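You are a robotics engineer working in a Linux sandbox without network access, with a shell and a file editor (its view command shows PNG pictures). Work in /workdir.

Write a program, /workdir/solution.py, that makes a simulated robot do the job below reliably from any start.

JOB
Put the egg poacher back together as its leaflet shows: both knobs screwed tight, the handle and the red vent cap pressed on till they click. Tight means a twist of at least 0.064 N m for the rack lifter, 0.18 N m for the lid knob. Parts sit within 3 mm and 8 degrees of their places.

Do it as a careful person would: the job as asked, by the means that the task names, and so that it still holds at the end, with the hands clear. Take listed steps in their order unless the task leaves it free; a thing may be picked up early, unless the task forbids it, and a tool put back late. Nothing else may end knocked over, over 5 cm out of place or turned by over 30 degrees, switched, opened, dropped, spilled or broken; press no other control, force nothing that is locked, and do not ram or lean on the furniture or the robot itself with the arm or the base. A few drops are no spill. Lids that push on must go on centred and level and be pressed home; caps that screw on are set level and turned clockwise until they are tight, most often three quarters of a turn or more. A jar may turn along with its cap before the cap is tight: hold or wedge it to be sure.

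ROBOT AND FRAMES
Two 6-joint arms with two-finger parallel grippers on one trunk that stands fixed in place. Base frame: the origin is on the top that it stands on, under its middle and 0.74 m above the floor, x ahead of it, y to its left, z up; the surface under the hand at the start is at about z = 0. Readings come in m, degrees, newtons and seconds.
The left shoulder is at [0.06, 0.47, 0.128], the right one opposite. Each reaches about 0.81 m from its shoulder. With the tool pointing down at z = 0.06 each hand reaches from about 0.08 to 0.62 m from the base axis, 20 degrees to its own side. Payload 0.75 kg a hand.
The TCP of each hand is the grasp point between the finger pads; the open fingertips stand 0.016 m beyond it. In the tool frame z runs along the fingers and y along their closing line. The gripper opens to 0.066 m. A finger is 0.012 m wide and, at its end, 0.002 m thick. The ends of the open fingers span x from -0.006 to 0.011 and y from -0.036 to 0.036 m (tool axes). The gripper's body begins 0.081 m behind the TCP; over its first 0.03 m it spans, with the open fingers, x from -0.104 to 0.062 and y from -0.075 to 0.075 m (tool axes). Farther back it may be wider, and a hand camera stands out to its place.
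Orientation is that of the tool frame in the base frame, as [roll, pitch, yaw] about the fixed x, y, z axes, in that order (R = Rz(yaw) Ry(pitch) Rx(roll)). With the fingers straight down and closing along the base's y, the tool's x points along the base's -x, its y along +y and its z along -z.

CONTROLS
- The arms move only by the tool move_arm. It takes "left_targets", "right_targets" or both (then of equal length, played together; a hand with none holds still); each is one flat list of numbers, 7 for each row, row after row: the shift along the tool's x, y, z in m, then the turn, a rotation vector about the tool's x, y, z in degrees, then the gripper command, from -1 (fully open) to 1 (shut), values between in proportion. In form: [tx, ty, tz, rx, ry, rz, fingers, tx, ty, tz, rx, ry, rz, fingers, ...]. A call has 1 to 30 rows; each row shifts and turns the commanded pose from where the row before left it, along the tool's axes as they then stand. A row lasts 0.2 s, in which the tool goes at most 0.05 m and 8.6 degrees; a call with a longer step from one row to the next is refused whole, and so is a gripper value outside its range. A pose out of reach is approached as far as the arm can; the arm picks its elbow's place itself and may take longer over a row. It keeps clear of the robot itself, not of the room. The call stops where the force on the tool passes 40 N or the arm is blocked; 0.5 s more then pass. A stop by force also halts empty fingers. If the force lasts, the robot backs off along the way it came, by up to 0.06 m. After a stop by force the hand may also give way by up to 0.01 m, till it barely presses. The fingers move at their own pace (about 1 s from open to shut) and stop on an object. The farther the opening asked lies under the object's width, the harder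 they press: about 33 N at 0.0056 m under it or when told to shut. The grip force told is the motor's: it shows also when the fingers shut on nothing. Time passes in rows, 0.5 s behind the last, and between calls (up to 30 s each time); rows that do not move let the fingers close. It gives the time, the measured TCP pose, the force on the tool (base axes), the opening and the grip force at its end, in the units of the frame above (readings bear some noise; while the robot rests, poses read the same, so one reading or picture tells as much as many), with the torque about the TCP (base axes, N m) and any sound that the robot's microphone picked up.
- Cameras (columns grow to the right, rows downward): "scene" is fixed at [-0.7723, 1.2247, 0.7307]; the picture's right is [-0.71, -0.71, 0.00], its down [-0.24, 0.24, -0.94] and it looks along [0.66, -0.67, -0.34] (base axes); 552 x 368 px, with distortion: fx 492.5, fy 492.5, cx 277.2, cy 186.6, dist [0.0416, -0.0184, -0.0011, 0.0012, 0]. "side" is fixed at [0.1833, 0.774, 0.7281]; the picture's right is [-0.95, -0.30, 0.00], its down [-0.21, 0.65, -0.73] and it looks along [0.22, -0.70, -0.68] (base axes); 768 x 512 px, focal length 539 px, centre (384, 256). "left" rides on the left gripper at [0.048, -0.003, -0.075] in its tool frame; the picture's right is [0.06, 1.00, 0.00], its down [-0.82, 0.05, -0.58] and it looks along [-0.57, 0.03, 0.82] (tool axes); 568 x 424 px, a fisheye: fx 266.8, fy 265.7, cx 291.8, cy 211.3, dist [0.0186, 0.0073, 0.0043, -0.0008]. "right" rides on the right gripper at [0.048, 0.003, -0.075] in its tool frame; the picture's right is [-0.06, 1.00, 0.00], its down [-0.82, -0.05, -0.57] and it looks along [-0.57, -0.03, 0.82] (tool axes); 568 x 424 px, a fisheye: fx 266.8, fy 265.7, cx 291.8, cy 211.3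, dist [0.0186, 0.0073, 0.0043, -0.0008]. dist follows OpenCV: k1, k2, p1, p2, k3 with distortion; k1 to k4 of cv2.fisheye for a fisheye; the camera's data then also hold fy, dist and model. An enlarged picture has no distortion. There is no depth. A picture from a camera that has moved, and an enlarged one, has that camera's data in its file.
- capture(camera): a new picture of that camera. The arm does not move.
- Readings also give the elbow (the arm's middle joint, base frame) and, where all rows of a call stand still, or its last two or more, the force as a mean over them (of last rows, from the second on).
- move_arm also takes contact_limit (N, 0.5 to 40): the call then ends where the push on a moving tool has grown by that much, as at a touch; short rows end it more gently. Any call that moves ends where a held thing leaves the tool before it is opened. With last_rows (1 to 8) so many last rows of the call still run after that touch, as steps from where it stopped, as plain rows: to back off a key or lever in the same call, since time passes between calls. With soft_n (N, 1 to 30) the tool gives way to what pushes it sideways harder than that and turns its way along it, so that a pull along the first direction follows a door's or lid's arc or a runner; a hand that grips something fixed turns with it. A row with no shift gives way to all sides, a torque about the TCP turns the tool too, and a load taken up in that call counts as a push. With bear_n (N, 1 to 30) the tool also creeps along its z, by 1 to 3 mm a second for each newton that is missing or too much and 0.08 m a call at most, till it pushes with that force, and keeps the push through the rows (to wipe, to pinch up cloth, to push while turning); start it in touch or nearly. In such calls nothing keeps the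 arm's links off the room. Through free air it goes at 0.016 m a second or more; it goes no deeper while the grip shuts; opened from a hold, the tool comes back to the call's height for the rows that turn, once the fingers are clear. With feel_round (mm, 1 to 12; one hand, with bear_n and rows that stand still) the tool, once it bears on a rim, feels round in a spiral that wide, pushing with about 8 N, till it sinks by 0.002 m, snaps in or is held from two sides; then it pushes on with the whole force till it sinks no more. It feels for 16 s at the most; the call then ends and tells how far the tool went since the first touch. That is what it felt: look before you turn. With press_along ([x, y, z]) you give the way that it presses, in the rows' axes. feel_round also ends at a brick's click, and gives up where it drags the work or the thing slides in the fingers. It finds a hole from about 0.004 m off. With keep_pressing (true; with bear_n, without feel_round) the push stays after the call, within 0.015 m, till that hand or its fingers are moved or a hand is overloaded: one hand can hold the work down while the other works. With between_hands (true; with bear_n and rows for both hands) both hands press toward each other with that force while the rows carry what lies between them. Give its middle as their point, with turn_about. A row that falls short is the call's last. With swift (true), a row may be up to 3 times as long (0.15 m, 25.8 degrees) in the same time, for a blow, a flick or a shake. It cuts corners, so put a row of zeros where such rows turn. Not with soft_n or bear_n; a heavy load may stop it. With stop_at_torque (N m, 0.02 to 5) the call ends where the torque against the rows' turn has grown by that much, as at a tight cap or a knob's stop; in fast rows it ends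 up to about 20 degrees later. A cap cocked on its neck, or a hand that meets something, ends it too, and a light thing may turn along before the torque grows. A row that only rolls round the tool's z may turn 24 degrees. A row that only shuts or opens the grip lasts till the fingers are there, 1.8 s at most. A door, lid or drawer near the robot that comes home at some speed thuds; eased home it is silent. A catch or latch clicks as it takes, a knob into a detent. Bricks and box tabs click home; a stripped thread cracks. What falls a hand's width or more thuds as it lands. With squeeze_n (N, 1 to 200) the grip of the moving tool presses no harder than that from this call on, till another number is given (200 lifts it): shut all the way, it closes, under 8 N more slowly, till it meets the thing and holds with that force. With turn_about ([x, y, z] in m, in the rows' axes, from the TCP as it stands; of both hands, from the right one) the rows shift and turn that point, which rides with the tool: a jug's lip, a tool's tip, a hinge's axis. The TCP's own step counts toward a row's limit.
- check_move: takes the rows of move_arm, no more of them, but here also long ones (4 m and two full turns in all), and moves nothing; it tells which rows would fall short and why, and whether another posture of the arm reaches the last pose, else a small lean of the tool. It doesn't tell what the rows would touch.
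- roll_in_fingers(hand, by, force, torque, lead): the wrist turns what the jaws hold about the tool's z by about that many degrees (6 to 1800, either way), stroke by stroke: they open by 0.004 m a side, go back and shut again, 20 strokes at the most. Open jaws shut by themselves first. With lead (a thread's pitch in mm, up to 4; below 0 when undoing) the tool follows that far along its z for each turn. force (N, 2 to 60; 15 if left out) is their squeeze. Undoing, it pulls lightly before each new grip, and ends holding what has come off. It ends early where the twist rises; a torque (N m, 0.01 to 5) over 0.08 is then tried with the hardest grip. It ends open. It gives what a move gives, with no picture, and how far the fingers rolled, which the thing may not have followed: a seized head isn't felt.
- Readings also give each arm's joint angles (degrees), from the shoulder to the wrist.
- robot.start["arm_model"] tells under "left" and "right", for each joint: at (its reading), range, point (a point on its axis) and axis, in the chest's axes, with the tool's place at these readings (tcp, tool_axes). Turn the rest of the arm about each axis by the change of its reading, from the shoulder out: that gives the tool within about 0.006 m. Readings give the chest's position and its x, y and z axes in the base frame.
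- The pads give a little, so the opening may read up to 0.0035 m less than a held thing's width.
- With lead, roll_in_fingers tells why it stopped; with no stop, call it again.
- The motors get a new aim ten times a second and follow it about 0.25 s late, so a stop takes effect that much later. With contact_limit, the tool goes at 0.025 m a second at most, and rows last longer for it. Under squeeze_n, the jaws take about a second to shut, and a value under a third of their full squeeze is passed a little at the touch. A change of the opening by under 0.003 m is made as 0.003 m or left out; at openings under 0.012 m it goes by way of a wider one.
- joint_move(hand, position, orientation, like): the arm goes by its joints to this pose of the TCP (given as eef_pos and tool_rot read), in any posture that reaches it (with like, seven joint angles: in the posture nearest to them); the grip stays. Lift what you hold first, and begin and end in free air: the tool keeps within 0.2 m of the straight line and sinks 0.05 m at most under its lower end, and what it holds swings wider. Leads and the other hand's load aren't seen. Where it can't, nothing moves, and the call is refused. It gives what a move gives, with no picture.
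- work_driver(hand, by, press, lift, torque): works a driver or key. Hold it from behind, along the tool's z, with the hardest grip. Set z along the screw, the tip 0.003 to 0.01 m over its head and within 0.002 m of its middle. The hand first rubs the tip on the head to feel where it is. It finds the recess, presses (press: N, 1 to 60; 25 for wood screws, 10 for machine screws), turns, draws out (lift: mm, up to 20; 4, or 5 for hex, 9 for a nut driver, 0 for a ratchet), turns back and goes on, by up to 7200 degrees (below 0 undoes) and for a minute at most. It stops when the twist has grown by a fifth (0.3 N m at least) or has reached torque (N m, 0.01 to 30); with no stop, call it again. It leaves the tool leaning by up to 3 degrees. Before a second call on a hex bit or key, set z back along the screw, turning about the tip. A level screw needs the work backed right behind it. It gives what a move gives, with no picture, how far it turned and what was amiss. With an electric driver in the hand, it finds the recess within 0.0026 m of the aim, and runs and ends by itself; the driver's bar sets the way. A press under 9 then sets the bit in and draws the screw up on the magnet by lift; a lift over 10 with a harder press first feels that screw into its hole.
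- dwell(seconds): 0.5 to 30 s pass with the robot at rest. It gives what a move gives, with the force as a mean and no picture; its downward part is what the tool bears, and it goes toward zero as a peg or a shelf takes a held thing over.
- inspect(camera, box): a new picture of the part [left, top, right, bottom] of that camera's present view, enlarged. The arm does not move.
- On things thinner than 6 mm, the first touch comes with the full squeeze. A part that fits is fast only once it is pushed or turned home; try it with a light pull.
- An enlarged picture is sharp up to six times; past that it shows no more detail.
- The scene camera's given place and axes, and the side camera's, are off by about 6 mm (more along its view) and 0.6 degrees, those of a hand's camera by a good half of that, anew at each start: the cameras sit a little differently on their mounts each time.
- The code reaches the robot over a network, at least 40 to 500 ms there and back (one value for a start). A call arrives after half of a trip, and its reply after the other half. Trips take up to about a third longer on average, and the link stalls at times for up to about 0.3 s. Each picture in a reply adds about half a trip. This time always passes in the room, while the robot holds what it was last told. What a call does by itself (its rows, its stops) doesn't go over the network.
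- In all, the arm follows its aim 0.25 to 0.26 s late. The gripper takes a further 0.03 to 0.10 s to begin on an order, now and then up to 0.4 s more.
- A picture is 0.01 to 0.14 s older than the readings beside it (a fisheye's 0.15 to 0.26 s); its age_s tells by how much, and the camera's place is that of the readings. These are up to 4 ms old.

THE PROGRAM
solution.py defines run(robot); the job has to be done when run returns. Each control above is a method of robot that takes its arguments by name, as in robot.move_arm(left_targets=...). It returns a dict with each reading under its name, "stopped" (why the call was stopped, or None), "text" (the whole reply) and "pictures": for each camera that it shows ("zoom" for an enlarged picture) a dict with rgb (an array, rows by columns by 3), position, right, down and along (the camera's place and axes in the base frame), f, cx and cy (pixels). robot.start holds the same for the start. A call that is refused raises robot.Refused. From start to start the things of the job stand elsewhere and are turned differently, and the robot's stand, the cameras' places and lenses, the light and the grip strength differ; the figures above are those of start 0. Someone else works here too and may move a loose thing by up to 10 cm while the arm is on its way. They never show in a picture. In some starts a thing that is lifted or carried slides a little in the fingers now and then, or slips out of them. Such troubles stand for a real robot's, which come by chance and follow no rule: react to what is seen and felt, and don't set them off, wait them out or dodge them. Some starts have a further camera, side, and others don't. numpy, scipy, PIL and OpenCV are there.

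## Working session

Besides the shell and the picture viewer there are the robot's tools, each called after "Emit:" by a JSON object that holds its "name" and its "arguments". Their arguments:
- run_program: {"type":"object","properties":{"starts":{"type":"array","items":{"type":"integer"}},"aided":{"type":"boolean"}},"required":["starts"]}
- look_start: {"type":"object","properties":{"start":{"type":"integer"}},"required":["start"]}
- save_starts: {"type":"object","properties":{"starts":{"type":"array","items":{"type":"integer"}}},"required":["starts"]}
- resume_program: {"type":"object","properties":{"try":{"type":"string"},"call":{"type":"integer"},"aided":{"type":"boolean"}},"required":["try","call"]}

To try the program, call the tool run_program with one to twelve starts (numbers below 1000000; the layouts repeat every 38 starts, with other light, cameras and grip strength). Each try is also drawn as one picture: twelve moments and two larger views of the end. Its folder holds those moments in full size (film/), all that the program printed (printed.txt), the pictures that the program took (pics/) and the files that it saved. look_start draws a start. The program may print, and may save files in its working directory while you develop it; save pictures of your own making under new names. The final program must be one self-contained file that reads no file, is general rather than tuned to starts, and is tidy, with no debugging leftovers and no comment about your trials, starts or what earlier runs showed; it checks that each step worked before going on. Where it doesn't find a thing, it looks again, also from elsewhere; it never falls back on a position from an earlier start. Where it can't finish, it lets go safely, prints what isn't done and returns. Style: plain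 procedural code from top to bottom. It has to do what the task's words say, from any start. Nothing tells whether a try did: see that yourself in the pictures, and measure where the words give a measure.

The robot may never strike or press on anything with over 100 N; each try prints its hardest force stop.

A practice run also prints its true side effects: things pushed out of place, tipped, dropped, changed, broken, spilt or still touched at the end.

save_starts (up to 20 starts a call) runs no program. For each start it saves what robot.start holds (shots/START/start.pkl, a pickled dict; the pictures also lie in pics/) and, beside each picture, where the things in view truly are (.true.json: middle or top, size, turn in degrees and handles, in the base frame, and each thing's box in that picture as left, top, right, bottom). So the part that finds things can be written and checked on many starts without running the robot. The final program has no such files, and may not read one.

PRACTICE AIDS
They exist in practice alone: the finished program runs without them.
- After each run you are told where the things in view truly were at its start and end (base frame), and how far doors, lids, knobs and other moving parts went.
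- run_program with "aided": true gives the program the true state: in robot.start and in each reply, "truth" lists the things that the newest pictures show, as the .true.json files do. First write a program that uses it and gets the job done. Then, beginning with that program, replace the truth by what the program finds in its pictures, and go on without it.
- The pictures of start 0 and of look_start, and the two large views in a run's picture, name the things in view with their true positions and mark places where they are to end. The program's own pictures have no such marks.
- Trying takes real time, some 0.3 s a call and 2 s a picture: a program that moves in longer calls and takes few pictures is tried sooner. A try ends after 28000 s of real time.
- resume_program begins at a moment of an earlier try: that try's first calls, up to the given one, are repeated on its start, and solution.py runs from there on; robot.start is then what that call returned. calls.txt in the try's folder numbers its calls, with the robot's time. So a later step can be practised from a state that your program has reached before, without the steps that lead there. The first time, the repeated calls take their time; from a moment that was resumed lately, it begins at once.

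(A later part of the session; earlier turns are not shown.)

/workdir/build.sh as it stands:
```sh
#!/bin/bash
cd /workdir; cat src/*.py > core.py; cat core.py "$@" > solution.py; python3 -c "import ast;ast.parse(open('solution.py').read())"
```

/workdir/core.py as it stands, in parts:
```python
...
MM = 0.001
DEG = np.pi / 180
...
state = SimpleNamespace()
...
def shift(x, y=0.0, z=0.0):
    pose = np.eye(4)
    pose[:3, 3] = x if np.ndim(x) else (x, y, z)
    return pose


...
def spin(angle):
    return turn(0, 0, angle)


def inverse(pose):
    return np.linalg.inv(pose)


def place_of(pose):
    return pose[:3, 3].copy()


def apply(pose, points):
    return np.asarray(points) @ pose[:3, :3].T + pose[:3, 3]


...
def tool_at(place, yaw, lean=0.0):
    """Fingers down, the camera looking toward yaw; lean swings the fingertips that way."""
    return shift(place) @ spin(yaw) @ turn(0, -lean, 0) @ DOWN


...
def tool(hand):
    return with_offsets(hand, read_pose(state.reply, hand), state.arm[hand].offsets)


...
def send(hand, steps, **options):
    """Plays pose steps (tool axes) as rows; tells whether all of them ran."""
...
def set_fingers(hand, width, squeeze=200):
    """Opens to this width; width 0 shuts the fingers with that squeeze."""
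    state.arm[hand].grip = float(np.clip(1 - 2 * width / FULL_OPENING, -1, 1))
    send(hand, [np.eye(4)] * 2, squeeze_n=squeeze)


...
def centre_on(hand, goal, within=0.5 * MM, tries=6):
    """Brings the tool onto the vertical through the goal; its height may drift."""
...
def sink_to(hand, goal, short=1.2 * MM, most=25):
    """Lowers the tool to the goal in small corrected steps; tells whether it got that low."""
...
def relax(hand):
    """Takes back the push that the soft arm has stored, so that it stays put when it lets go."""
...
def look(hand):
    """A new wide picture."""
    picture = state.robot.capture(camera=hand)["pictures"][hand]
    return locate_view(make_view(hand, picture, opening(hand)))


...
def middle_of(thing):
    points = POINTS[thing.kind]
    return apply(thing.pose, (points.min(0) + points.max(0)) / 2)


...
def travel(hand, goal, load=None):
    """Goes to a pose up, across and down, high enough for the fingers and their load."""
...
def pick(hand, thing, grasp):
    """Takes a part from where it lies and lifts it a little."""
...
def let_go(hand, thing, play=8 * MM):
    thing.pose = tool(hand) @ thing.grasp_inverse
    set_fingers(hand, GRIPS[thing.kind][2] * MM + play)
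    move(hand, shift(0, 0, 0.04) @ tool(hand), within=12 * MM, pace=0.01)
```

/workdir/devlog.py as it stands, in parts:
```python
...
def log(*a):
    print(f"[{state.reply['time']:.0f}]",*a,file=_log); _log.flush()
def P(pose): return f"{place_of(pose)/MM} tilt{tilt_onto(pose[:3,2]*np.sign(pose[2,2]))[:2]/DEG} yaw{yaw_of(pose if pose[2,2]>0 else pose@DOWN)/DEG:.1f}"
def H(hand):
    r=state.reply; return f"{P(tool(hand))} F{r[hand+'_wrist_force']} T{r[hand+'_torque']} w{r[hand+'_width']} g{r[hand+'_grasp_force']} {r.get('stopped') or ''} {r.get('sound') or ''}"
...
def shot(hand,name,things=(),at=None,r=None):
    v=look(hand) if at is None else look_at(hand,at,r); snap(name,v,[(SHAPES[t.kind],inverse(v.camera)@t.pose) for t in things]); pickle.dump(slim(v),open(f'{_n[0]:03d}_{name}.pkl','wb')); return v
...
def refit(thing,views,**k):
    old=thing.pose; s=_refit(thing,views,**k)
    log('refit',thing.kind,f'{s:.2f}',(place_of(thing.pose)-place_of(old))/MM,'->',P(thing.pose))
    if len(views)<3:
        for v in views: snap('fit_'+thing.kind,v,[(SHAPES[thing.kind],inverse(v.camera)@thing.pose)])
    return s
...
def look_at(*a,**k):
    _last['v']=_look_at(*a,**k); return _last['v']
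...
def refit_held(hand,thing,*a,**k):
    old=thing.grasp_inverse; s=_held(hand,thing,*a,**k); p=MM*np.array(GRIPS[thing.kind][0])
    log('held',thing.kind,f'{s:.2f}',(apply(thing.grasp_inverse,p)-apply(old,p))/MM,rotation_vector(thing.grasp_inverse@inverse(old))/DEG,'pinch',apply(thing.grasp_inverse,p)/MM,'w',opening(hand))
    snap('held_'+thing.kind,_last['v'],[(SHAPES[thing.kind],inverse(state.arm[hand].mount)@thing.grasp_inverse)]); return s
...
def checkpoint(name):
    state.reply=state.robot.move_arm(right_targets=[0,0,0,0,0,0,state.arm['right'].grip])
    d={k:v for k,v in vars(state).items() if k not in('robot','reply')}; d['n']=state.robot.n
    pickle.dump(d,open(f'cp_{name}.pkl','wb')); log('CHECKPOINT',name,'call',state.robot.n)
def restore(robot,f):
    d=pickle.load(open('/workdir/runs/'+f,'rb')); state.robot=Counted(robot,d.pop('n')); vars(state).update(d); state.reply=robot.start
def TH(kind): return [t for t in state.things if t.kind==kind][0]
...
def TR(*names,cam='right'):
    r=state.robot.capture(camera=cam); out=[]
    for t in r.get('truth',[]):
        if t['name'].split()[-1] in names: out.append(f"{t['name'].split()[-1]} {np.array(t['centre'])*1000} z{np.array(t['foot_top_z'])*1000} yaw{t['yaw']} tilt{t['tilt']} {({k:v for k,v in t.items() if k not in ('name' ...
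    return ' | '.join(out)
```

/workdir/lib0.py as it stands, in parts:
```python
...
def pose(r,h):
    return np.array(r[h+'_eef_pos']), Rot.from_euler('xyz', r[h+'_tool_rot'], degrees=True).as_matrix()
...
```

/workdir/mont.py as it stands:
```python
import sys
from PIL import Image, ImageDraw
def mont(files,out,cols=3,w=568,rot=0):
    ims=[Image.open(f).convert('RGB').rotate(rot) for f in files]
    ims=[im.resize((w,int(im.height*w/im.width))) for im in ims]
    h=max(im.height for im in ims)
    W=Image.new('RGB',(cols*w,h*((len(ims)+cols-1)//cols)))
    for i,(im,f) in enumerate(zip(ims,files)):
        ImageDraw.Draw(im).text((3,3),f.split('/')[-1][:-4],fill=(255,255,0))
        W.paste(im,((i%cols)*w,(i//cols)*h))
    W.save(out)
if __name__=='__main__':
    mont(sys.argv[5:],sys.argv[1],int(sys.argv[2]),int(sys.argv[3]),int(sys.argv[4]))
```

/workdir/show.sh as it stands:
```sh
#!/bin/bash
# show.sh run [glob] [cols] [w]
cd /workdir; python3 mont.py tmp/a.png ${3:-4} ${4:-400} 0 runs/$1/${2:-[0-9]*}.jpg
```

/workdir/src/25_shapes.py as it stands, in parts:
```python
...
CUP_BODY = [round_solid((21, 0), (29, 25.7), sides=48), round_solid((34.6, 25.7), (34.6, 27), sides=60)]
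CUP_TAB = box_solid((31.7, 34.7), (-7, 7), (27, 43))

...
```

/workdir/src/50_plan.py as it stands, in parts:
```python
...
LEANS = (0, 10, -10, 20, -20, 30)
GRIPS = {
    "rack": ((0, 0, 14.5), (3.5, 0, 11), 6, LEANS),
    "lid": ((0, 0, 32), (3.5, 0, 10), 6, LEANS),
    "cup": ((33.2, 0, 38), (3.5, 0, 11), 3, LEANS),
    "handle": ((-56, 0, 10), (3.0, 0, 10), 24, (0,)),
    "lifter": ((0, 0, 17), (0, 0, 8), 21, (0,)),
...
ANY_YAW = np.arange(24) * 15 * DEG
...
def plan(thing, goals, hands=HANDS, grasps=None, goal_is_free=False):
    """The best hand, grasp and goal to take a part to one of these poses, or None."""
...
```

```bash
cd /workdir; cat runs/022_start27/log.txt | cut -c1-330; ./show.sh 022_start27 '[0-9]*' 5 330
```

```text
[252] [128.9 324.3   0. ] tilt[ 0. -0.] yaw-142.7 -> [404.2 -76.4  23.8] None
[252] [128.9 324.3   0. ] tilt[ 0. -0.] yaw-142.7 -> [407.2  -5.7  23.6] ('left', np.float64(3.4), '[432.4  15.7  73.2] tilt[-7.5 -7.1] yaw-47.4')
[252] [128.9 324.3   0. ] tilt[ 0. -0.] yaw-142.7 -> [336.6  -2.8  23.2] ('left', np.float64(2.4), '[309.8  18.2  71.1] tilt[ 6.6 -7.7] yaw-137.4')
[252] [128.9 324.3   0. ] tilt[ 0. -0.] yaw-142.7 -> [333.6 -73.4  23.3] ('left', np.float64(12.2), '[308.5 -95.4  72.8] tilt[-14.9 -13.9] yaw-47.4')
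[252] [226.6 214.4  11.9] tilt[-0. -0.] yaw-34.8 -> [404.2 -76.4  23.8] None
[252] [226.6 214.4  11.9] tilt[-0. -0.] yaw-34.8 -> [407.2  -5.7  23.6] ('left', np.float64(1.5), '[432.4  15.7  73.2] tilt[-7.5 -7.1] yaw-47.4')
[252] [226.6 214.4  11.9] tilt[-0. -0.] yaw-34.8 -> [336.6  -2.8  23.2] ('left', np.float64(1.9), '[311.2  19.5  71.9] tilt[-0.2 -0.4] yaw-137.4')
[252] [226.6 214.4  11.9] tilt[-0. -0.] yaw-34.8 -> [333.6 -73.4  23.3] ('left', np.float64(3.5), '[308.5 -95.4  72.8] tilt[-14.9 -13.9] yaw-47.4')
[252] [113.3 103.2  -0. ] tilt[ 0. -0.] yaw126.8 -> [404.2 -76.4  23.8] ('right', np.float64(8.1), '[430.3 -97.1  72.3] tilt[-6.9  7. ] yaw42.5')
[252] [113.3 103.2  -0. ] tilt[ 0. -0.] yaw126.8 -> [407.2  -5.7  23.6] ('left', np.float64(2.4), '[432.4  15.7  73.2] tilt[-7.5 -7.1] yaw-47.4')
[252] [113.3 103.2  -0. ] tilt[ 0. -0.] yaw126.8 -> [336.6  -2.8  23.2] ('left', np.float64(1.2), '[311.2  19.5  71.9] tilt[-0.2 -0.4] yaw-137.4')
[252] [113.3 103.2  -0. ] tilt[ 0. -0.] yaw126.8 -> [333.6 -73.4  23.3] ('left', np.float64(2.8), '[308.5 -95.4  72.8] tilt[-14.9 -13.9] yaw-47.4')
[252] [227.6  10.5  11.9] tilt[ 0. -0.] yaw-10.3 -> [404.2 -76.4  23.8] None
[252] [227.6  10.5  11.9] tilt[ 0. -0.] yaw-10.3 -> [407.2  -5.7  23.6] None
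[252] [227.6  10.5  11.9] tilt[ 0. -0.] yaw-10.3 -> [336.6  -2.8  23.2] None
[252] [227.6  10.5  11.9] tilt[ 0. -0.] yaw-10.3 -> [333.6 -73.4  23.3] None
[252] CUP [113.3 103.2  -0. ] tilt[ 0. -0.] yaw126.8 left [311.2  19.5  71.9] tilt[-0.2 -0.4] yaw-137.4
[261] refit cup 0.89 [ 0.4 -2.3  0.5] -> [113.7 100.9   0.5] tilt[-0.   0.1] yaw124.8
[277] held cup 0.95 [-1.3 -1.2 -0.5] [-0.4 -0.3  1.5] pinch [ 2.4 -1.2 11. ] w 0.0026
[277] [ 92.  127.8  79.1] tilt[0.2 0.2] yaw-145.2 F[0.3, -2.8, -4.0] T[0.24, 0.02, -0.01] w0.0026 g33.4  
[277] cup [138. 323.  22.] z[ 0. 43.] yaw127.0 tilt0  | cup [235. 213.  34.] z[12. 55.] yaw-125.0 tilt0  | cup [119. 103.  52.] z[31. 74.] yaw34.0 tilt0  | cup [235.   9.  34.] z[12. 55.] yaw-100.0 tilt0 
[283] [315.4  17.8 132.4] tilt[-0.2 -0.4] yaw-135.8 F[0.8, -1.8, 4.1] T[0.19, 0.21, -0.03] w0.0026 g33.9  
[283] held cup 0.83 [ 0.1 -0.1 -0.2] [0.1 0.  0.2] pinch [ 2.5 -1.3 10.7] w 0.0026
[283] refit rack 0.57 [ 1.3  0.1 -0.5] -> [371.5 -39.4  40.7] tilt[-0.1  0.3] yaw-91.8
[296] [313.7  18.4 103.4] tilt[0.3 0.5] yaw-135.0 F[2.3, -3.7, 4.1] T[0.33, 0.08, -0.01] w0.0026 g32.9   [314.   18.7  71.9] tilt[0.1 0.5] yaw-135.1
[302] 0.02 True [313.1  18.5  90. ] tilt[0.3 0.5] yaw-135.1 F[2.4, -3.0, 3.5] T[0.33, 0.12, -0.03] w0.0026 g33.2  
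[305] 0.012 True [313.4  18.5  83. ] tilt[0.1 0.4] yaw-135.4 F[1.2, 0.7, 3.0] T[0.25, 0.22, 0.04] w0.0026 g32.6  
[309] 0.006 True [314.2  18.   79. ] tilt[-0.1  0.5] yaw-135.3 F[-2.2, 4.1, 1.6] T[-0.05, -0.09, -0.02] w0.0026 g32.8  
[312] 0.002 True [313.7  19.3  73. ] tilt[0.1 0.5] yaw-135.2 F[2.6, -4.5, 4.7] T[0.28, 0.06, -0.05] w0.0026 g33.2  
[313] [313.5  19.7  72.9] tilt[0.2 0.6] yaw-135.2 F[-5.6, 9.4, -0.1] T[-0.34, -0.25, -0.05] w0.0026 g33.0  
[313] rack [379. -40.  50.] z[40. 60.] yaw-92.0 tilt0  | cup [138. 323.  22.] z[ 0. 43.] yaw127.0 tilt0  | cup [235. 213.  34.] z[12. 55.] yaw-125.0 tilt0  | cup [345.  -2.  47.] z[25. 68.] yaw44.0 tilt0  | cup [235.   9.  34.] z[12. 55.] yaw-100.0 tilt0 
[318] [313.4  21.2 107. ] tilt[1.3 1.2] yaw-135.1 F[-0.4, -1.6, -6.0] T[-0.33, -0.14, 0.03] w0.0126 g0.0  
[320] refit cup 0.88 [0.1 1.5 1.4] -> [337.3  -1.5  24.5] tilt[0.1 0.2] yaw135.4
[320] [ 1.  -1.1  1.4] tilt[-0.2 -0.1] yaw2.3
[320] rack [379. -40.  50.] z[40. 60.] yaw-92.0 tilt0  | cup [138. 323.  22.] z[ 0. 43.] yaw127.0 tilt0  | cup [235. 213.  34.] z[12. 55.] yaw-125.0 tilt0  | cup [345.  -1.  47.] z[25. 68.] yaw44.0 tilt0  | cup [235.   9.  34.] z[12. 55.] yaw-100.0 tilt0 
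[322] CHECKPOINT cup0 call 239
[322] CUP [226.6 214.4  11.9] tilt[-0. -0.] yaw-34.8 left [433.4  16.5  72. ] tilt[-7.4 -6.5] yaw-46.8
[326] refit cup 0.89 [ 0.8 -2.3 -0.6] -> [227.4 212.1  11.3] tilt[-0.1  0.2] yaw-32.4
[344] held cup 0.65 [-1.1  1.3  1. ] [-0.6 -0.9 -1.5] pinch [ 2.5  1.3 11.9] w 0.0026
[344] [254.2 194.   89.4] tilt[-8.6  5.7] yaw-122.3 F[1.1, -0.7, -6.9] T[-0.16, -0.13, 0.03] w0.0026 g32.9  
[344] cup [138. 323.  22.] z[ 0. 43.] yaw127.0 tilt0  | cup [236. 211.  62.] z[41. 84.] yaw-123.0 tilt0  | cup [345.  -1.  47.] z[25. 68.] yaw44.0 tilt0  | cup [235.   9.  34.] z[12. 55.] yaw-100.0 tilt0 
[351] [434.9  14.8 132. ] tilt[-7.7 -6.3] yaw-48.2 F[-5.5, 6.9, 0.8] T[0.08, 0.13, -0.02] w0.0026 g32.6  
[351] held cup 0.72 [ 0.3  0.5 -0.1] [ 0.2  0.6 -0. ] pinch [ 2.8  1.8 11.8] w 0.0026
[351] refit rack 0.48 [-0.6  0.4  0.5] -> [370.9 -39.   41.1] tilt[0.5 0.3] yaw-91.7
[358] [430.4  15.9 106.8] tilt[-6.5 -5.8] yaw-48.5 F[16.6, -20.7, 2.6] T[0.28, 0.23, -0.04] w0.0026 g32.7   [430.8  16.1  73.7] tilt[-6.9 -6.3] yaw-48.3
[366] 0.02 True [430.8  15.3  92.2] tilt[-7.2 -6.4] yaw-48.6 F[13.1, -17.3, 1.6] T[0.26, 0.19, 0.01] w0.0026 g32.6  
[373] 0.012 True [431.6  16.6  86.1] tilt[-7.  -6.6] yaw-48.2 F[10.0, -11.3, 2.2] T[0.22, 0.21, -0.01] w0.0026 g33.5  
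[379] 0.006 True [430.7  15.6  80.4] tilt[-7.4 -6.4] yaw-48.3 F[9.1, -10.9, 2.8] T[0.3, 0.16, 0.03] w0.0026 g32.6  
[383] 0.002 True [430.6  16.4  76.2] tilt[-7.3 -6.4] yaw-48.8 F[-0.7, 0.7, 2.6] T[0.17, 0.26, -0.01] w0.0026 g32.8  
[384] [430.7  16.4  76.3] tilt[-7.3 -6.4] yaw-48.8 F[-9.4, 11.9, -3.9] T[-0.28, -0.13, -0.04] w0.0026 g32.9  
[384] rack [379. -40.  50.] z[40. 60.] yaw-92.0 tilt0  | cup [138. 323.  22.] z[ 0. 43.] yaw127.0 tilt0  | cup [416.  -4.  49.] z[28. 71.] yaw-49.0 tilt0  | cup [345.  -1.  47.] z[25. 68.] yaw44.0 tilt0  | cup [235.   9.  34.] z[12. 55.] yaw-100.0 tilt0 
[388] [431.2  16.9 116.9] tilt[-7.1 -6.5] yaw-48.3 F[-9.1, 11.5, -5.0] T[-0.26, -0.15, -0.01] w0.0126 g0.0  
[390] refit cup 0.90 [1.3 0.7 0. ] -> [408.5  -3.9  23.6] tilt[ 0.2 -0. ] yaw42.8
[390] [ 1.4 -0.4  0. ] tilt[-0.4 -0.1] yaw-0.5
[390] rack [379. -40.  50.] z[40. 60.] yaw-92.0 tilt0  | cup [138. 323.  22.] z[ 0. 43.] yaw127.0 tilt0  | cup [417.  -4.  47.] z[25. 68.] yaw-49.0 tilt0  | cup [345.  -1.  47.] z[25. 68.] yaw44.0 tilt0  | cup [235.   9.  34.] z[12. 55.] yaw-100.0 tilt0 
[392] CHECKPOINT cup1 call 299
[392] CUP [128.9 324.3   0. ] tilt[ 0. -0.] yaw-142.7 left [310.3 -96.   72.8] tilt[-14.1 -13.4] yaw-46.7
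[398] refit cup 0.87 [ 3.1 -2.   0.2] -> [132.  322.3   0.2] tilt[-0.1  0.1] yaw-145.1
[413] held cup 0.84 [-1.3 -1.4  0.4] [ 0.4 -0.1  1.3] pinch [ 3.5 -1.1 11.5] w 0.0026
[413] [104.4 306.2  73.7] tilt[-15.3 -11.2] yaw-55.0 F[0.3, -3.6, -7.9] T[-0.27, -0.03, -0.04] w0.0026 g33.0  
[413] cup [138. 325.  46.] z[23. 69.] yaw124.0 tilt2  | cup [417.  -4.  47.] z[25. 68.] yaw-49.0 tilt0  | cup [345.  -1.  47.] z[25. 68.] yaw44.0 tilt0  | cup [235.   9.  34.] z[12. 55.] yaw-100.0 tilt0 
[422] [310.7 -94.7 123.9] tilt[-13.2 -13.3] yaw-45.1 F[1.4, -1.1, -6.4] T[-0.2, -0.18, -0.04] w0.0026 g32.9  
[422] held cup 0.73 [-0.  -0.2 -0.1] [ 0.   0.3 -0.2] pinch [ 3.4 -1.3 11.4] w 0.0026
[422] refit rack 0.37 [-0.6  1.   0.5] -> [370.3 -38.   41.6] tilt[-0.2  0.3] yaw-91.0
[438] [310.7 -94.1 108.5] tilt[-14.8 -13.8] yaw-44.7 F[-4.1, 8.4, -6.2] T[-0.3, -0.07, 0.0] w0.0026 g33.1   [311.1 -94.2  74.4] tilt[-14.5 -13.9] yaw-44.9
[446] 0.02 True [311.7 -93.1  94.7] tilt[-14.6 -14.2] yaw-44.8 F[5.0, -10.5, 2.7] T[0.19, 0.18, 0.01] w0.0026 g33.0  
[454] 0.012 True [310.7 -95.6  87.4] tilt[-14.8 -13.9] yaw-45.0 F[-4.0, 6.4, 2.0] T[0.27, 0.15, 0.03] w0.0026 g32.9  
[457] 0.006 True [312.3 -94.1  80.2] tilt[-14.2 -14. ] yaw-44.7 F[-3.5, 7.3, 1.2] T[0.06, -0.01, 0.02] w0.0026 g33.5  
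[459] 0.002 True [311.5 -94.   74.9] tilt[-14.2 -13.7] yaw-44.8 F[3.6, -8.9, 5.9] T[0.33, 0.09, 0.05] w0.0026 g33.0  
[460] [311.5 -93.8  74.9] tilt[-14.2 -13.7] yaw-44.8 F[-4.2, 8.7, -2.9] T[-0.38, -0.14, -0.03] w0.0026 g33.2  
[460] rack [379. -40.  50.] z[40. 60.] yaw-92.0 tilt0  | cup [343. -72.  47.] z[25. 69.] yaw134.0 tilt0  | cup [417.  -4.  47.] z[25. 68.] yaw-49.0 tilt0  | cup [345.  -1.  47.] z[25. 68.] yaw44.0 tilt0  | cup [235.   9.  34.] z[12. 55.] yaw-100.0 tilt0 
[464] [311.4 -91.6 103.2] tilt[-13.2 -13.7] yaw-44.5 F[-4.2, 9.1, -4.5] T[-0.29, -0.18, -0.02] w0.0126 g0.1  
[466] refit cup 0.82 [1.2 0.4 0.1] -> [335.4 -72.3  24.4] tilt[-0.2  0.3] yaw-135.9
[466] [-1.1  0.5  0.1] tilt[0.1 0.1] yaw0.2
[466] rack [379. -40.  50.] z[40. 60.] yaw-92.0 tilt0  | cup [343. -73.  47.] z[25. 68.] yaw134.0 tilt0  | cup [417.  -4.  47.] z[25. 68.] yaw-49.0 tilt0  | cup [345.  -1.  47.] z[25. 68.] yaw44.0 tilt0  | cup [235.   9.  34.] z[12. 55.] yaw-100.0 tilt0 
[468] CHECKPOINT cup2 call 363
```

View /workdir/tmp/a.png

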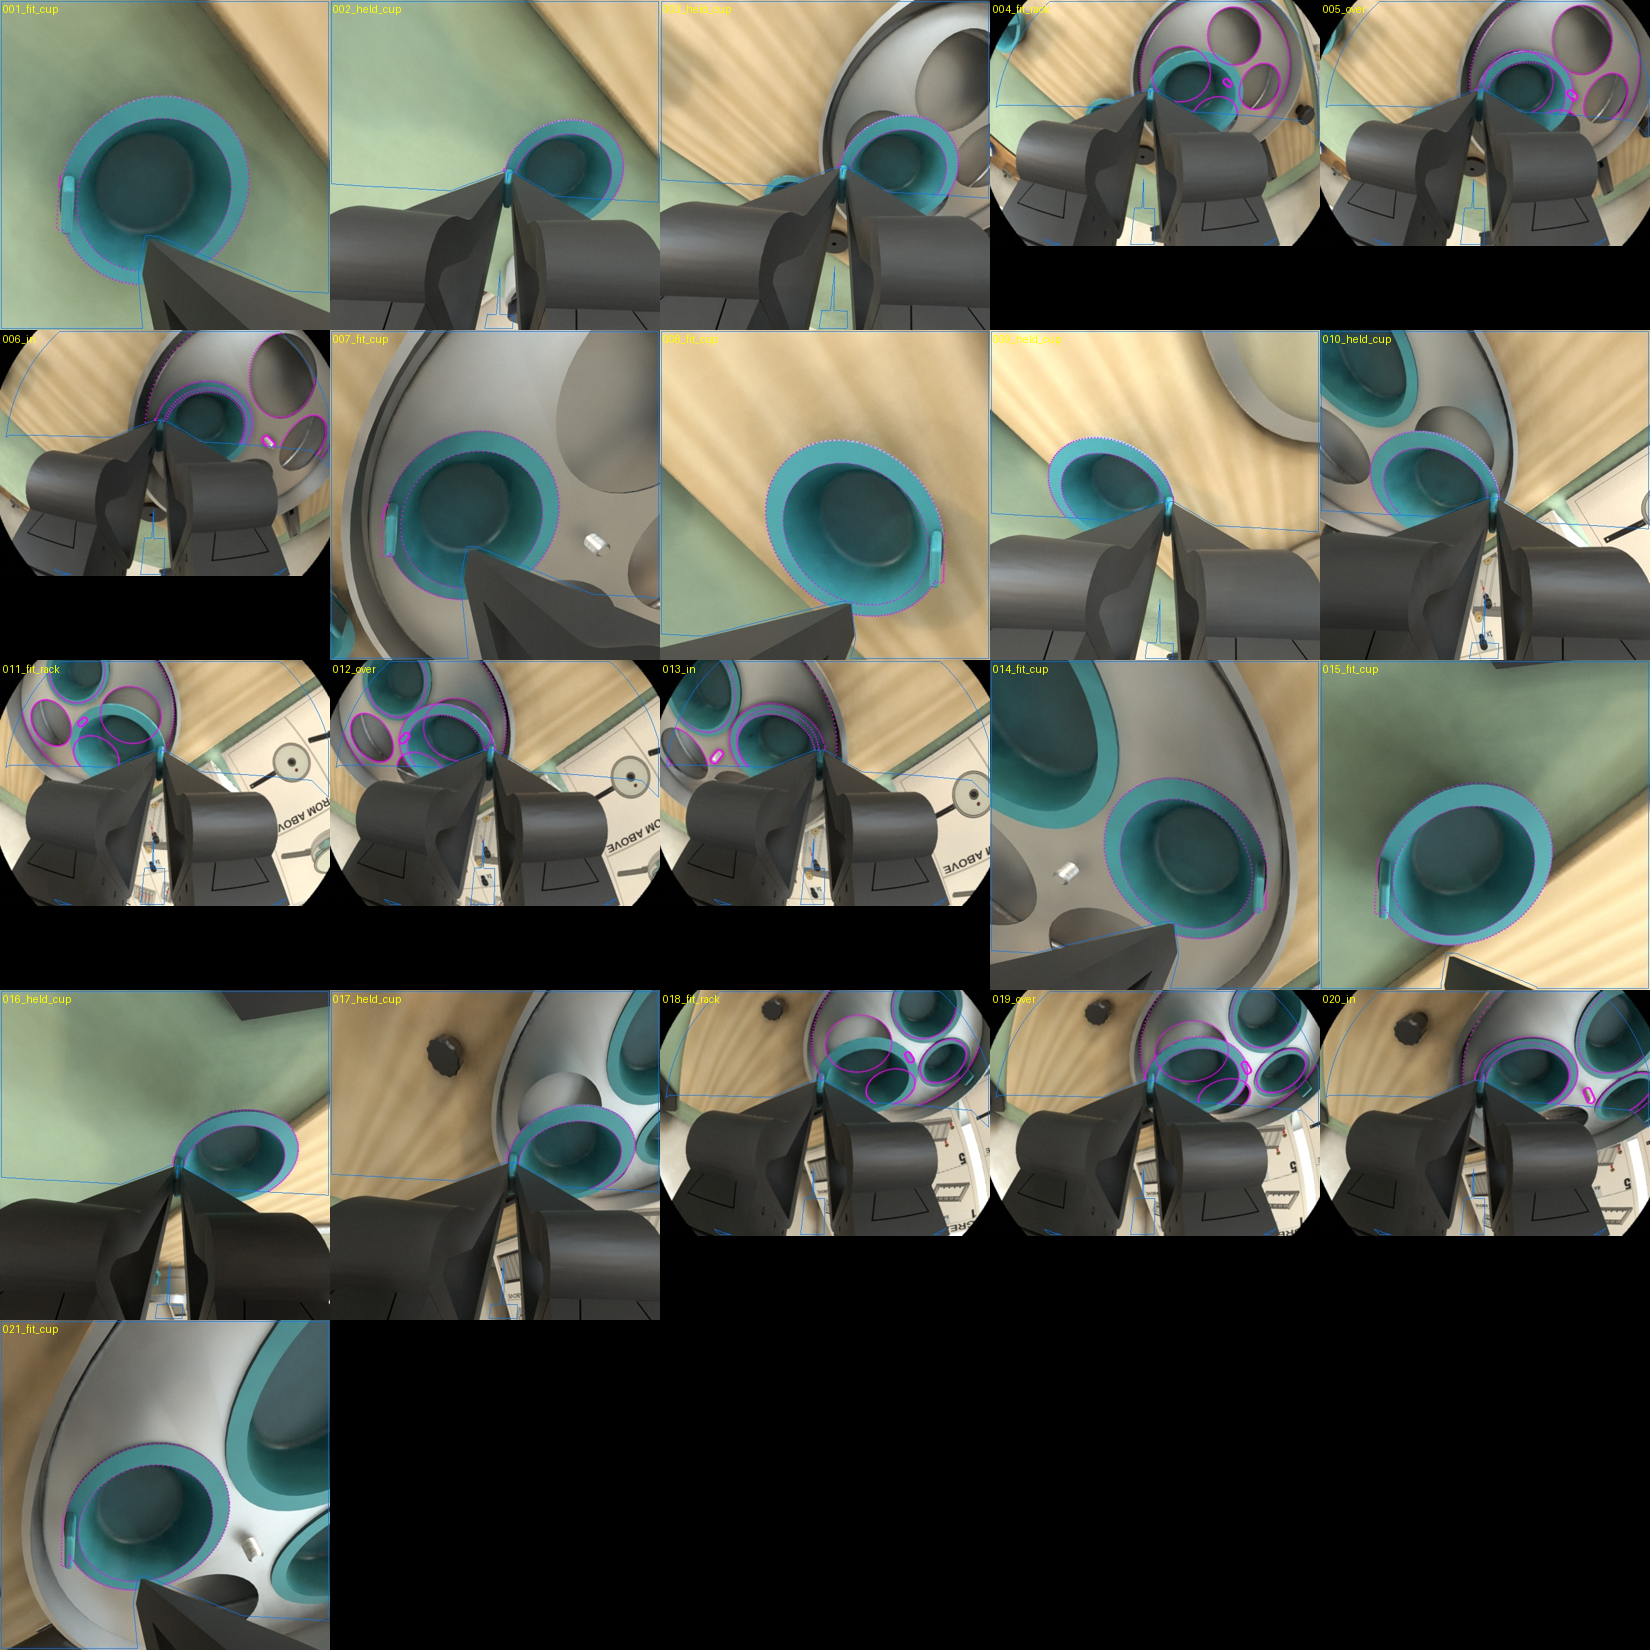

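```bash
cd /workdir; sed -i 's/CUP_TAB = box_solid((31.7, 34.7), (-7, 7), (27, 43))/CUP_TAB = box_solid((30.6, 33.5), (-7, 7), (27, 43))/' src/25_shapes.py; sed -i 's/"cup": ((33.2, 0, 38)/"cup": ((32, 0, 38)/' src/50_plan.py
cat > tmp/e9.py <<'EOF'
def seat_it(hand,thing,base,seat,hover,near,radius):
    G=lambda dz: shift(0,0,dz)@base.pose@seat@inverse(thing.grasp_inverse)
    travel(hand,G(hover),thing); log(H(hand))
    refit_held(hand,thing); refit(base,[look_at(hand,place_of(base.pose@seat),radius)],side=3*MM,height=1.5*MM,tilt=.5*DEG,yaw=2*DEG)
    centre_on(hand,G(0)); sink_to(hand,G(near)); centre_on(hand,G(0)); log(H(hand),P(G(0)))
    return G
def steps(hand,G,dzs):
    for dz in dzs:
        ok=sink_to(hand,G(dz)); log(dz,ok,round((tool(hand)[2,3]-G(0)[2,3])/MM,1),H(hand))
        if not ok: break
def run(robot):
    restore(robot,'022_start27/cp_cup2.pkl')
    pan,rack,lid,cap,guard=TH('pan'),TH('rack'),TH('lid'),TH('cap'),TH('guard')
    c=min([t for t in state.things if t.kind=='cup'],key=lambda t:t.pose[2,3])
    s=shift(.03535,.03535,-.0177)@spin(np.pi/4)
    gs=[(spin(a*DEG)@tool_at(MM*np.array((31.2,0,26)),yaw,lean*DEG)@shift(-.0035,0,-.0125),(lean/15)**2+(lean<0)) for a in (60,90,120,150,-60,-90,-120,-150) for yaw in (np.pi/2,-np.pi/2) for lean in LEANS]
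    p=plan(c,[rack.pose@s],grasps=gs,goal_is_free=True); hand=p.hand; log(hand,p.cost,P(p.grasp))
    GRIPS['cup']=(tuple(apply(p.grasp,[.0035,0,.0125])/MM),(3.5,0,12.5),7,LEANS)
    pick(hand,c,p.grasp); log(H(hand)); log(TR('cup',cam=hand))
    G=seat_it(hand,c,rack,s,.055,.032,.1); steps(hand,G,(.012,.005)); relax(hand)
    let_go(hand,c,.009); log(TR('cup',cam=hand))
    checkpoint('cup3')
    s=shift(0,0,.049)
    p=plan(lid,[pan.pose@s],goal_is_free=True); hand=p.hand; log(hand,p.cost,P(lid.pose@p.grasp),P(p.goal@p.grasp))
    pick(hand,lid,p.grasp); log(H(hand)); log(TR('lid',cam=hand))
    G=seat_it(hand,lid,pan,s,.045,.016,.2); log(TR('lid','pan',cam=hand)); steps(hand,G,(.008,.003,0,-.003,-.006)); relax(hand); log(TR('lid','pan',cam=hand))
    let_go(hand,lid,.025); set_fingers(hand,.066); refit(lid,[look(hand)],height=3*MM,tilt=2*DEG); log(P(inverse(pan.pose)@lid.pose)); log(TR('lid','pan',cam=hand))
    checkpoint('lid')
    s=shift(0,.046,.0246)
    p=plan(cap,[lid.pose@s@spin(a) for a in ANY_YAW],goal_is_free=True); hand=p.hand; log(hand,p.cost,P(cap.pose@p.grasp),P(p.goal@p.grasp)); s=inverse(lid.pose)@p.goal
    pick(hand,cap,p.grasp); log(H(hand))
    G=seat_it(hand,cap,lid,s,.04,.013,.07); log(TR('lid','cap',cam=hand)); checkpoint('caphover'); steps(hand,G,(.008,.005,.002)); log(TR('lid','cap',cam=hand))
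    for f in (6,12,18,24,30):
        send(hand,[np.eye(4)]*8,bear_n=f,press_along=list(tool(hand)[2,:3]*-1)); log(f,round((tool(hand)[2,3]-G(0)[2,3])/MM,1),H(hand),TR('cap',cam=hand))
        if state.reply.get('heard'): break
    refit_held(hand,cap); relax(hand); let_go(hand,cap,.02); shot(hand,'cap',[cap],middle_of(cap),.03); log(TR('lid','cap',cam=hand))
    checkpoint('cap')
    s=shift(0,0,.023)
    p=plan(guard,[lid.pose@s@spin(a) for a in ANY_YAW],goal_is_free=True); hand=p.hand; log(hand,p.cost,P(guard.pose@p.grasp),P(p.goal@p.grasp)); s=inverse(lid.pose)@p.goal
    pick(hand,guard,p.grasp); log(H(hand))
    G=seat_it(hand,guard,lid,s,.06,.022,.07); log(TR('lid','guard',cam=hand)); checkpoint('guardhover'); steps(hand,G,(.016,.012,.008,.004,.001)); log(TR('lid','guard',cam=hand))
    relax(hand); let_go(hand,guard,.016); shot(hand,'guard',[guard],middle_of(guard),.04); log(TR('lid','guard',cam=hand))
    checkpoint('guard')
EOF
./build.sh devlog.py tmp/e9.py
```

```text
(no output)
```

Emit:
{"name": "resume_program", "arguments": {"try": "022_start27", "call": 363, "aided": true}}

```text
start 27: the program ran to its end; ended at 755 s after 230 calls; force stops 0; side effects: none; picture: runs/023_start27/film.png
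truly, at the start (base frame, m): poacher pan middle [0.405, -0.001, 0.041], turned -90.0 degrees; poacher rack middle [0.275, -0.25, 0.022], turned -90.0 degrees; poaching cup middle [0.138, 0.323, 0.022], turned 127.0 degrees; poaching cup middle [0.235, 0.213, 0.034], turned -125.0 degrees; poaching cup middle [0.121, 0.102, 0.022], turned 36.0 degrees; poaching cup middle [0.235, 0.009, 0.034], turned -100.0 degrees; poacher lid middle [0.41, 0.25, 0.032], turned -90.0 degrees; finger guard middle [0.205, -0.08, 0.016], turned -90.0 degrees; rack lifter middle [0.265, -0.11, 0.024], turned -90.0 degrees; lid knob middle [0.486, -0.207, 0.027], turned -49.0 degrees; vent cap middle [0.439, 0.383, 0.02], turned 109.0 degrees; poacher handle middle [0.422, -0.23, 0.021], turned -98.0 degrees; poacher board middle [0.35, 0.015, 0.006], turned -90.0 degrees; grease filter leaflet middle [0.644, -0.205, 0.133], turned -90.0 degrees; egg poacher leaflet middle [0.644, 0.235, 0.133], turned -90.0 degrees
truly, at the end (base frame, m): poacher pan middle [0.378, -0.055, 0.041], turned -92.0 degrees; poacher rack middle [0.379, -0.041, 0.05], turned -92.0 degrees; poaching cup middle [0.34, -0.076, 0.047], turned 134.0 degrees; poaching cup middle [0.417, -0.005, 0.047], turned -49.0 degrees; poaching cup middle [0.344, -0.003, 0.047], turned 44.0 degrees; poaching cup middle [0.411, -0.077, 0.047], turned -140.0 degrees; poacher lid middle [0.378, -0.04, 0.084], turned -93.0 degrees; finger guard middle [0.378, -0.04, 0.09], turned -106.0 degrees; rack lifter middle [0.265, -0.11, 0.024], turned -90.0 degrees; lid knob middle [0.486, -0.207, 0.027], turned -49.0 degrees; vent cap middle [0.424, -0.042, 0.096], turned 72.0 degrees; poacher handle middle [0.372, -0.218,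 0.057], turned -92.0 degrees; poacher board middle [0.35, 0.015, 0.006], turned -90.0 degrees; grease filter leaflet middle [0.644, -0.205, 0.133], turned -90.0 degrees; egg poacher leaflet middle [0.644, 0.235, 0.133], turned -90.0 degrees
```

```bash
cd /workdir; cat runs/023_start27/log.txt | cut -c1-300; ./show.sh 023_start27 '[0-9]*' 5 330
```

```text
[468] right 0.20037101849888805 [-28.8 -12.6  38.5] tilt[0. 0.] yaw120.0
[481] refit cup 0.94 [-0.7 -1.3 -1.7] -> [226.9   9.2  10.2] tilt[-0.1  0.1] yaw-8.5
[498] held cup 0.34 [1.1 0.7 0.5] [-0.1 -1.1  2.3] pinch [ 4.8  0.9 14. ] w 0.0059
[498] [196.3  -0.3  76.6] tilt[-0.5  0. ] yaw111.7 F[1.0, 6.2, -4.7] T[-0.24, 0.03, -0.01] w0.0059 g32.5  
[498] cup [343. -73.  47.] z[25. 68.] yaw134.0 tilt0  | cup [417.  -4.  47.] z[25. 68.] yaw-49.0 tilt0  | cup [345.  -1.  47.] z[25. 68.] yaw44.0 tilt0  | cup [233.   5.  55.] z[24. 86.] yaw-104.0 tilt13 
[503] [381.1 -59.4 122. ] tilt[-1.   0.4] yaw76.0 F[-3.0, -5.0, 1.3] T[-0.22, 0.27, 0.02] w0.0059 g33.5  
[503] held cup 0.37 [-0.8  0.3  0.2] [-0.5 -0.7  0.8] pinch [ 4.   1.2 14.2] w 0.0059
[503] refit rack 0.43 [ 0.6 -0.6 -2. ] -> [370.9 -38.6  39.6] tilt[-0.1  0.2] yaw-91.8
[511] [377.8 -62.   93.1] tilt[-2.   0.1] yaw76.4 F[10.0, 12.0, 1.4] T[-0.26, 0.24, -0.03] w0.0059 g32.7   [377.4 -62.   62.1] tilt[-1.8 -0.1] yaw76.3
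[522] 0.012 True 12.8 [377.2 -61.9  74.8] tilt[-1.4 -0.5] yaw76.4 F[-2.0, -2.3, 1.8] T[0.1, -0.4, 0.04] w0.0059 g32.7  
[527] 0.005 True 5.5 [377.2 -61.3  67.6] tilt[-1.6 -0.2] yaw76.1 F[2.4, 6.6, 7.5] T[-0.33, 0.1, -0.03] w0.0067 g32.4  
[533] cup [340. -75.  47.] z[25. 68.] yaw134.0 tilt0  | cup [416.  -4.  47.] z[25. 68.] yaw-49.0 tilt0  | cup [344.  -2.  47.] z[25. 68.] yaw44.0 tilt0  | cup [411. -76.  47.] z[25. 68.] yaw-140.0 tilt0 
[534] CHECKPOINT cup3 call 414
[534] left 1.8583496502803956 [401.1 252.3  54.4] tilt[-14.3 -13.9] yaw-45.8 [370.1 -40.9 104.6] tilt[-14.4 -13.8] yaw-46.9
[544] refit lid 0.93 [ 2.2 -3.1 -1.2] -> [403.4 249.1  10.6] tilt[-0.2  0.2] yaw-89.9
[560] held lid 0.88 [-1.  -0.2 -0.4] [ 0.1 -1.8 -0.1] pinch [ 2.4  0.8 10.9] w 0.0052
[560] [401.5 249.1  81.9] tilt[-14.6 -13.4] yaw-45.4 F[0.5, -1.4, -9.0] T[0.21, 0.25, -0.1] w0.0052 g32.7  
[560] lid [410. 249.  60.] z[36. 85.] yaw-90.0 tilt2 
[566] [369.6 -41.7 152.6] tilt[-13.4 -13. ] yaw-47.0 F[-0.1, 1.4, 0.7] T[0.27, 0.12, 0.04] w0.0052 g32.9  
[566] held lid 0.89 [-0.2 -0.1  0.1] [ 0.   0.1 -0. ] pinch [ 2.2  0.7 10.9] w 0.0052
[566] refit pan 0.49 [ 0.1  0.6 -1.8] -> [370.5 -40.   11.1] tilt[ 0.7 -0.9] yaw-90.7
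[578] [367.9 -40.7 116.3] tilt[-12.3 -13.4] yaw-46.1 F[9.1, -16.0, -0.5] T[0.25, 0.21, -0.01] w0.0052 g32.7   [367.7 -40.7 103.2] tilt[-12.7 -13.7] yaw-46.0
[578] pan [378. -54.  41.] z[12. 70.] yaw-92.0 tilt0  | lid [377. -41.  93.] z[ 69. 117.] yaw-91.0 tilt2 
[581] 0.008 True 6.0 [369.1 -40.4 109.2] tilt[-12.4 -14. ] yaw-45.6 F[10.3, -18.3, 0.7] T[0.17, 0.25, 0.01] w0.0052 g32.9  
[587] 0.003 True 4.0 [368.9 -40.5 107.2] tilt[-13.  -14.2] yaw-45.7 F[10.3, -15.6, 5.7] T[0.29, 0.51, -0.04] w0.0052 g33.2  
[597] 0 False 4.4 [367.3 -40.6 107.6] tilt[-13.3 -13.9] yaw-46.2 F[-0.3, 4.6, 3.7] T[0.13, 0.2, 0.0] w0.0052 g33.4  
[598] pan [378. -54.  41.] z[12. 70.] yaw-92.0 tilt0  | lid [377. -41.  84.] z[ 64. 105.] yaw-91.0 tilt0 
[604] refit lid 0.91 [-0.8  0.8 -0.9] -> [368.9 -40.2  63.6] tilt[-0.1  0.2] yaw-91.2
[604] [-0.5 -0.8 52.5] tilt[-1.1 -0.9] yaw-0.5
[604] pan [378. -54.  41.] z[12. 70.] yaw-92.0 tilt0  | lid [377. -41.  84.] z[ 64. 104.] yaw-91.0 tilt0 
[606] CHECKPOINT lid call 473
[606] left 4.185418729404006 [428.9 386.6  31.3] tilt[-13. -27.] yaw-25.8 [413.8 -38.9 107.3] tilt[-26.4 -14.3] yaw-61.1
[614] refit cap 1.00 [ 2.4 -3.9 -1.2] -> [433.5 381.6  10.8] tilt[-0.1  0. ] yaw110.1
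[632] held cap 0.77 [ 0.8  0.2 -0.3] [ 0.1 -0.3 -0.2] pinch [ 4.7  0.5 11. ] w 0.0141
[632] [431.3 381.7  59.8] tilt[-12.9 -27.2] yaw-25.0 F[-0.2, -0.4, -7.4] T[0.01, -0.32, 0.11] w0.0141 g32.8  
[638] [413.6 -41.  149. ] tilt[-25.8 -14.1] yaw-61.5 F[-10.1, 14.5, -4.4] T[-0.16, -0.24, 0.0] w0.0141 g33.6  
[638] held cap 0.79 [ 0.1  0.  -0.2] [ 0.1 -0.2 -0.2] pinch [ 4.8  0.5 10.9] w 0.0141
[638] refit lid 0.86 [-0.  -1.2  0.1] -> [368.9 -41.4  63.7] tilt[-0.2  0.3] yaw-91.0
[653] [414.1 -41.7 120.3] tilt[-26.2 -14.3] yaw-61.2 F[-0.4, -0.6, 1.8] T[0.19, 0.02, 0.0] w0.0141 g33.5   [414.1 -41.3 107.9] tilt[-26.  -14.1] yaw-61.2
[653] lid [377. -41.  84.] z[ 64. 104.] yaw-91.0 tilt0  | cap [424. -42. 107.] z[100. 115.] yaw72.0 tilt1 
[654] CHECKPOINT caphover call 511
[659] 0.008 True 8.5 [414.6 -41.9 116.4] tilt[-26.5 -14.2] yaw-61.3 F[1.5, -1.9, 4.2] T[0.28, 0.29, -0.02] w0.0141 g32.7  
[661] 0.005 True 5.9 [413.9 -41.6 113.8] tilt[-26.2 -14.3] yaw-61.3 F[3.6, -2.6, 4.7] T[0.15, 0.12, -0.02] w0.0141 g33.0  
[663] 0.002 True 1.7 [413.  -41.1 109.7] tilt[-26.  -14.2] yaw-61.4 F[3.0, -2.7, 3.8] T[0.24, 0.2, -0.06] w0.0141 g33.1  
[663] lid [377. -41.  84.] z[ 64. 104.] yaw-91.0 tilt0  | cap [423. -42.  97.] z[ 89. 104.] yaw72.0 tilt1 
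[666] 6 1.2 [414.5 -42.9 109.2] tilt[-26.6 -14.6] yaw-61.3 F[-0.1, 0.4, 9.7] T[0.4, 0.14, -0.02] w0.0141 g33.1   cap [424. -44.  97.] z[ 89. 104.] yaw72.0 tilt0 
   call 522 move_arm {'bear_n': 12, 'press_along': [np.float64(0.5052688694015472), np.float64(3.846332398371325e-05), np.float64(0.8629619737475432)]} | heard: snap ['heard']
[669] 12 0.2 [415.4 -43.1 108.1] tilt[-27.1 -15. ] yaw-61.2 F[1.7, -1.4, 13.5] T[0.45, 0.25, -0.06] w0.0141 g32.8   cap [425. -44.  96.] z[ 88. 103.] yaw72.0 tilt0 
[669] held cap 0.78 [ 0.   0.  -0.1] [ 0.   0.1 -0. ] pinch [ 4.9  0.5 10.8] w 0.0141
[676] lid [377. -40.  84.] z[ 64. 104.] yaw-93.0 tilt0  | cap [423. -42.  96.] z[ 88. 103.] yaw72.0 tilt0 
[678] CHECKPOINT cap call 531
[678] right 0.030398027097148228 [198.  -76.5  29.4] tilt[ 0. -0.] yaw75.2 [370.9 -38.3 104.2] tilt[-0.2  0.3] yaw59.0
[689] refit guard 0.90 [ 0.2 -0.4 -0.1] -> [197.3 -80.3  11.8] tilt[0. 0.] yaw-89.8
[704] held guard 0.94 [-0.7  0.4 -1.2] [-0.1 -1.3  0.1] pinch [ 2.4 -0.1 12.4] w 0.0407
[704] [196.5 -78.1  60.7] tilt[ 0.1 -0.2] yaw75.2 F[-1.0, -1.9, -7.1] T[0.29, -0.12, -0.02] w0.0407 g32.4  
[709] [372.2 -37.6 165.5] tilt[-0.9  1.4] yaw58.9 F[-12.6, -17.5, -6.5] T[0.24, -0.1, 0.0] w0.0407 g32.2  
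[709] held guard 0.92 [-0.   0.  -0.1] [0.2 0.  0.2] pinch [ 2.4 -0.1 12.3] w 0.0407
[709] refit lid 0.47 [ 0.4  2.7 -0. ] -> [369.2 -38.7  63.7] tilt[0.1 0. ] yaw-94.0
[722] [370.8 -36.7 125.9] tilt[-0.8  0.8] yaw56.0 F[15.5, 21.3, 3.2] T[-0.3, 0.3, -0.02] w0.0403 g31.1   [370.7 -36.5 103.9] tilt[-0.8  0.9] yaw56.1
[722] lid [377. -40.  84.] z[ 64. 104.] yaw-93.0 tilt0  | guard [378. -41. 112.] z[108. 117.] yaw-106.0 tilt1 
[723] CHECKPOINT guardhover call 566
[728] 0.016 True 15.3 [370.5 -37.3 119.2] tilt[-0.8  0.8] yaw56.1 F[14.0, 18.1, 3.8] T[-0.26, 0.25, 0.03] w0.0403 g30.8  
[738] 0.012 True 12.8 [370.6 -35.6 116.8] tilt[-0.2  0.6] yaw56.1 F[-5.7, -7.0, -1.3] T[0.22, -0.24, -0.07] w0.0403 g31.2  
[742] 0.008 True 9.1 [371.6 -36.4 113.1] tilt[-0.5  0.7] yaw56.1 F[-5.3, -6.7, 0.0] T[0.23, -0.1, -0.03] w0.0403 g31.0  
[744] 0.004 True 4.1 [370.4 -37.2 108. ] tilt[-0.8  0.8] yaw56.1 F[2.7, 3.1, 3.9] T[-0.2, 0.3, 0.05] w0.0403 g30.8  
[748] 0.001 True 0.3 [370.7 -35.7 104.2] tilt[-0.6  0.6] yaw56.1 F[2.6, 2.7, 6.0] T[-0.24, 0.27, 0.02] w0.0403 g30.7  
[748] lid [378. -40.  84.] z[ 64. 104.] yaw-93.0 tilt0  | guard [378. -40.  90.] z[86. 95.] yaw-106.0 tilt1 
[753] lid [378. -40.  84.] z[ 64. 104.] yaw-93.0 tilt0  | guard [378. -40.  90.] z[86. 94.] yaw-106.0 tilt0 
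[755] CHECKPOINT guard call 593
```

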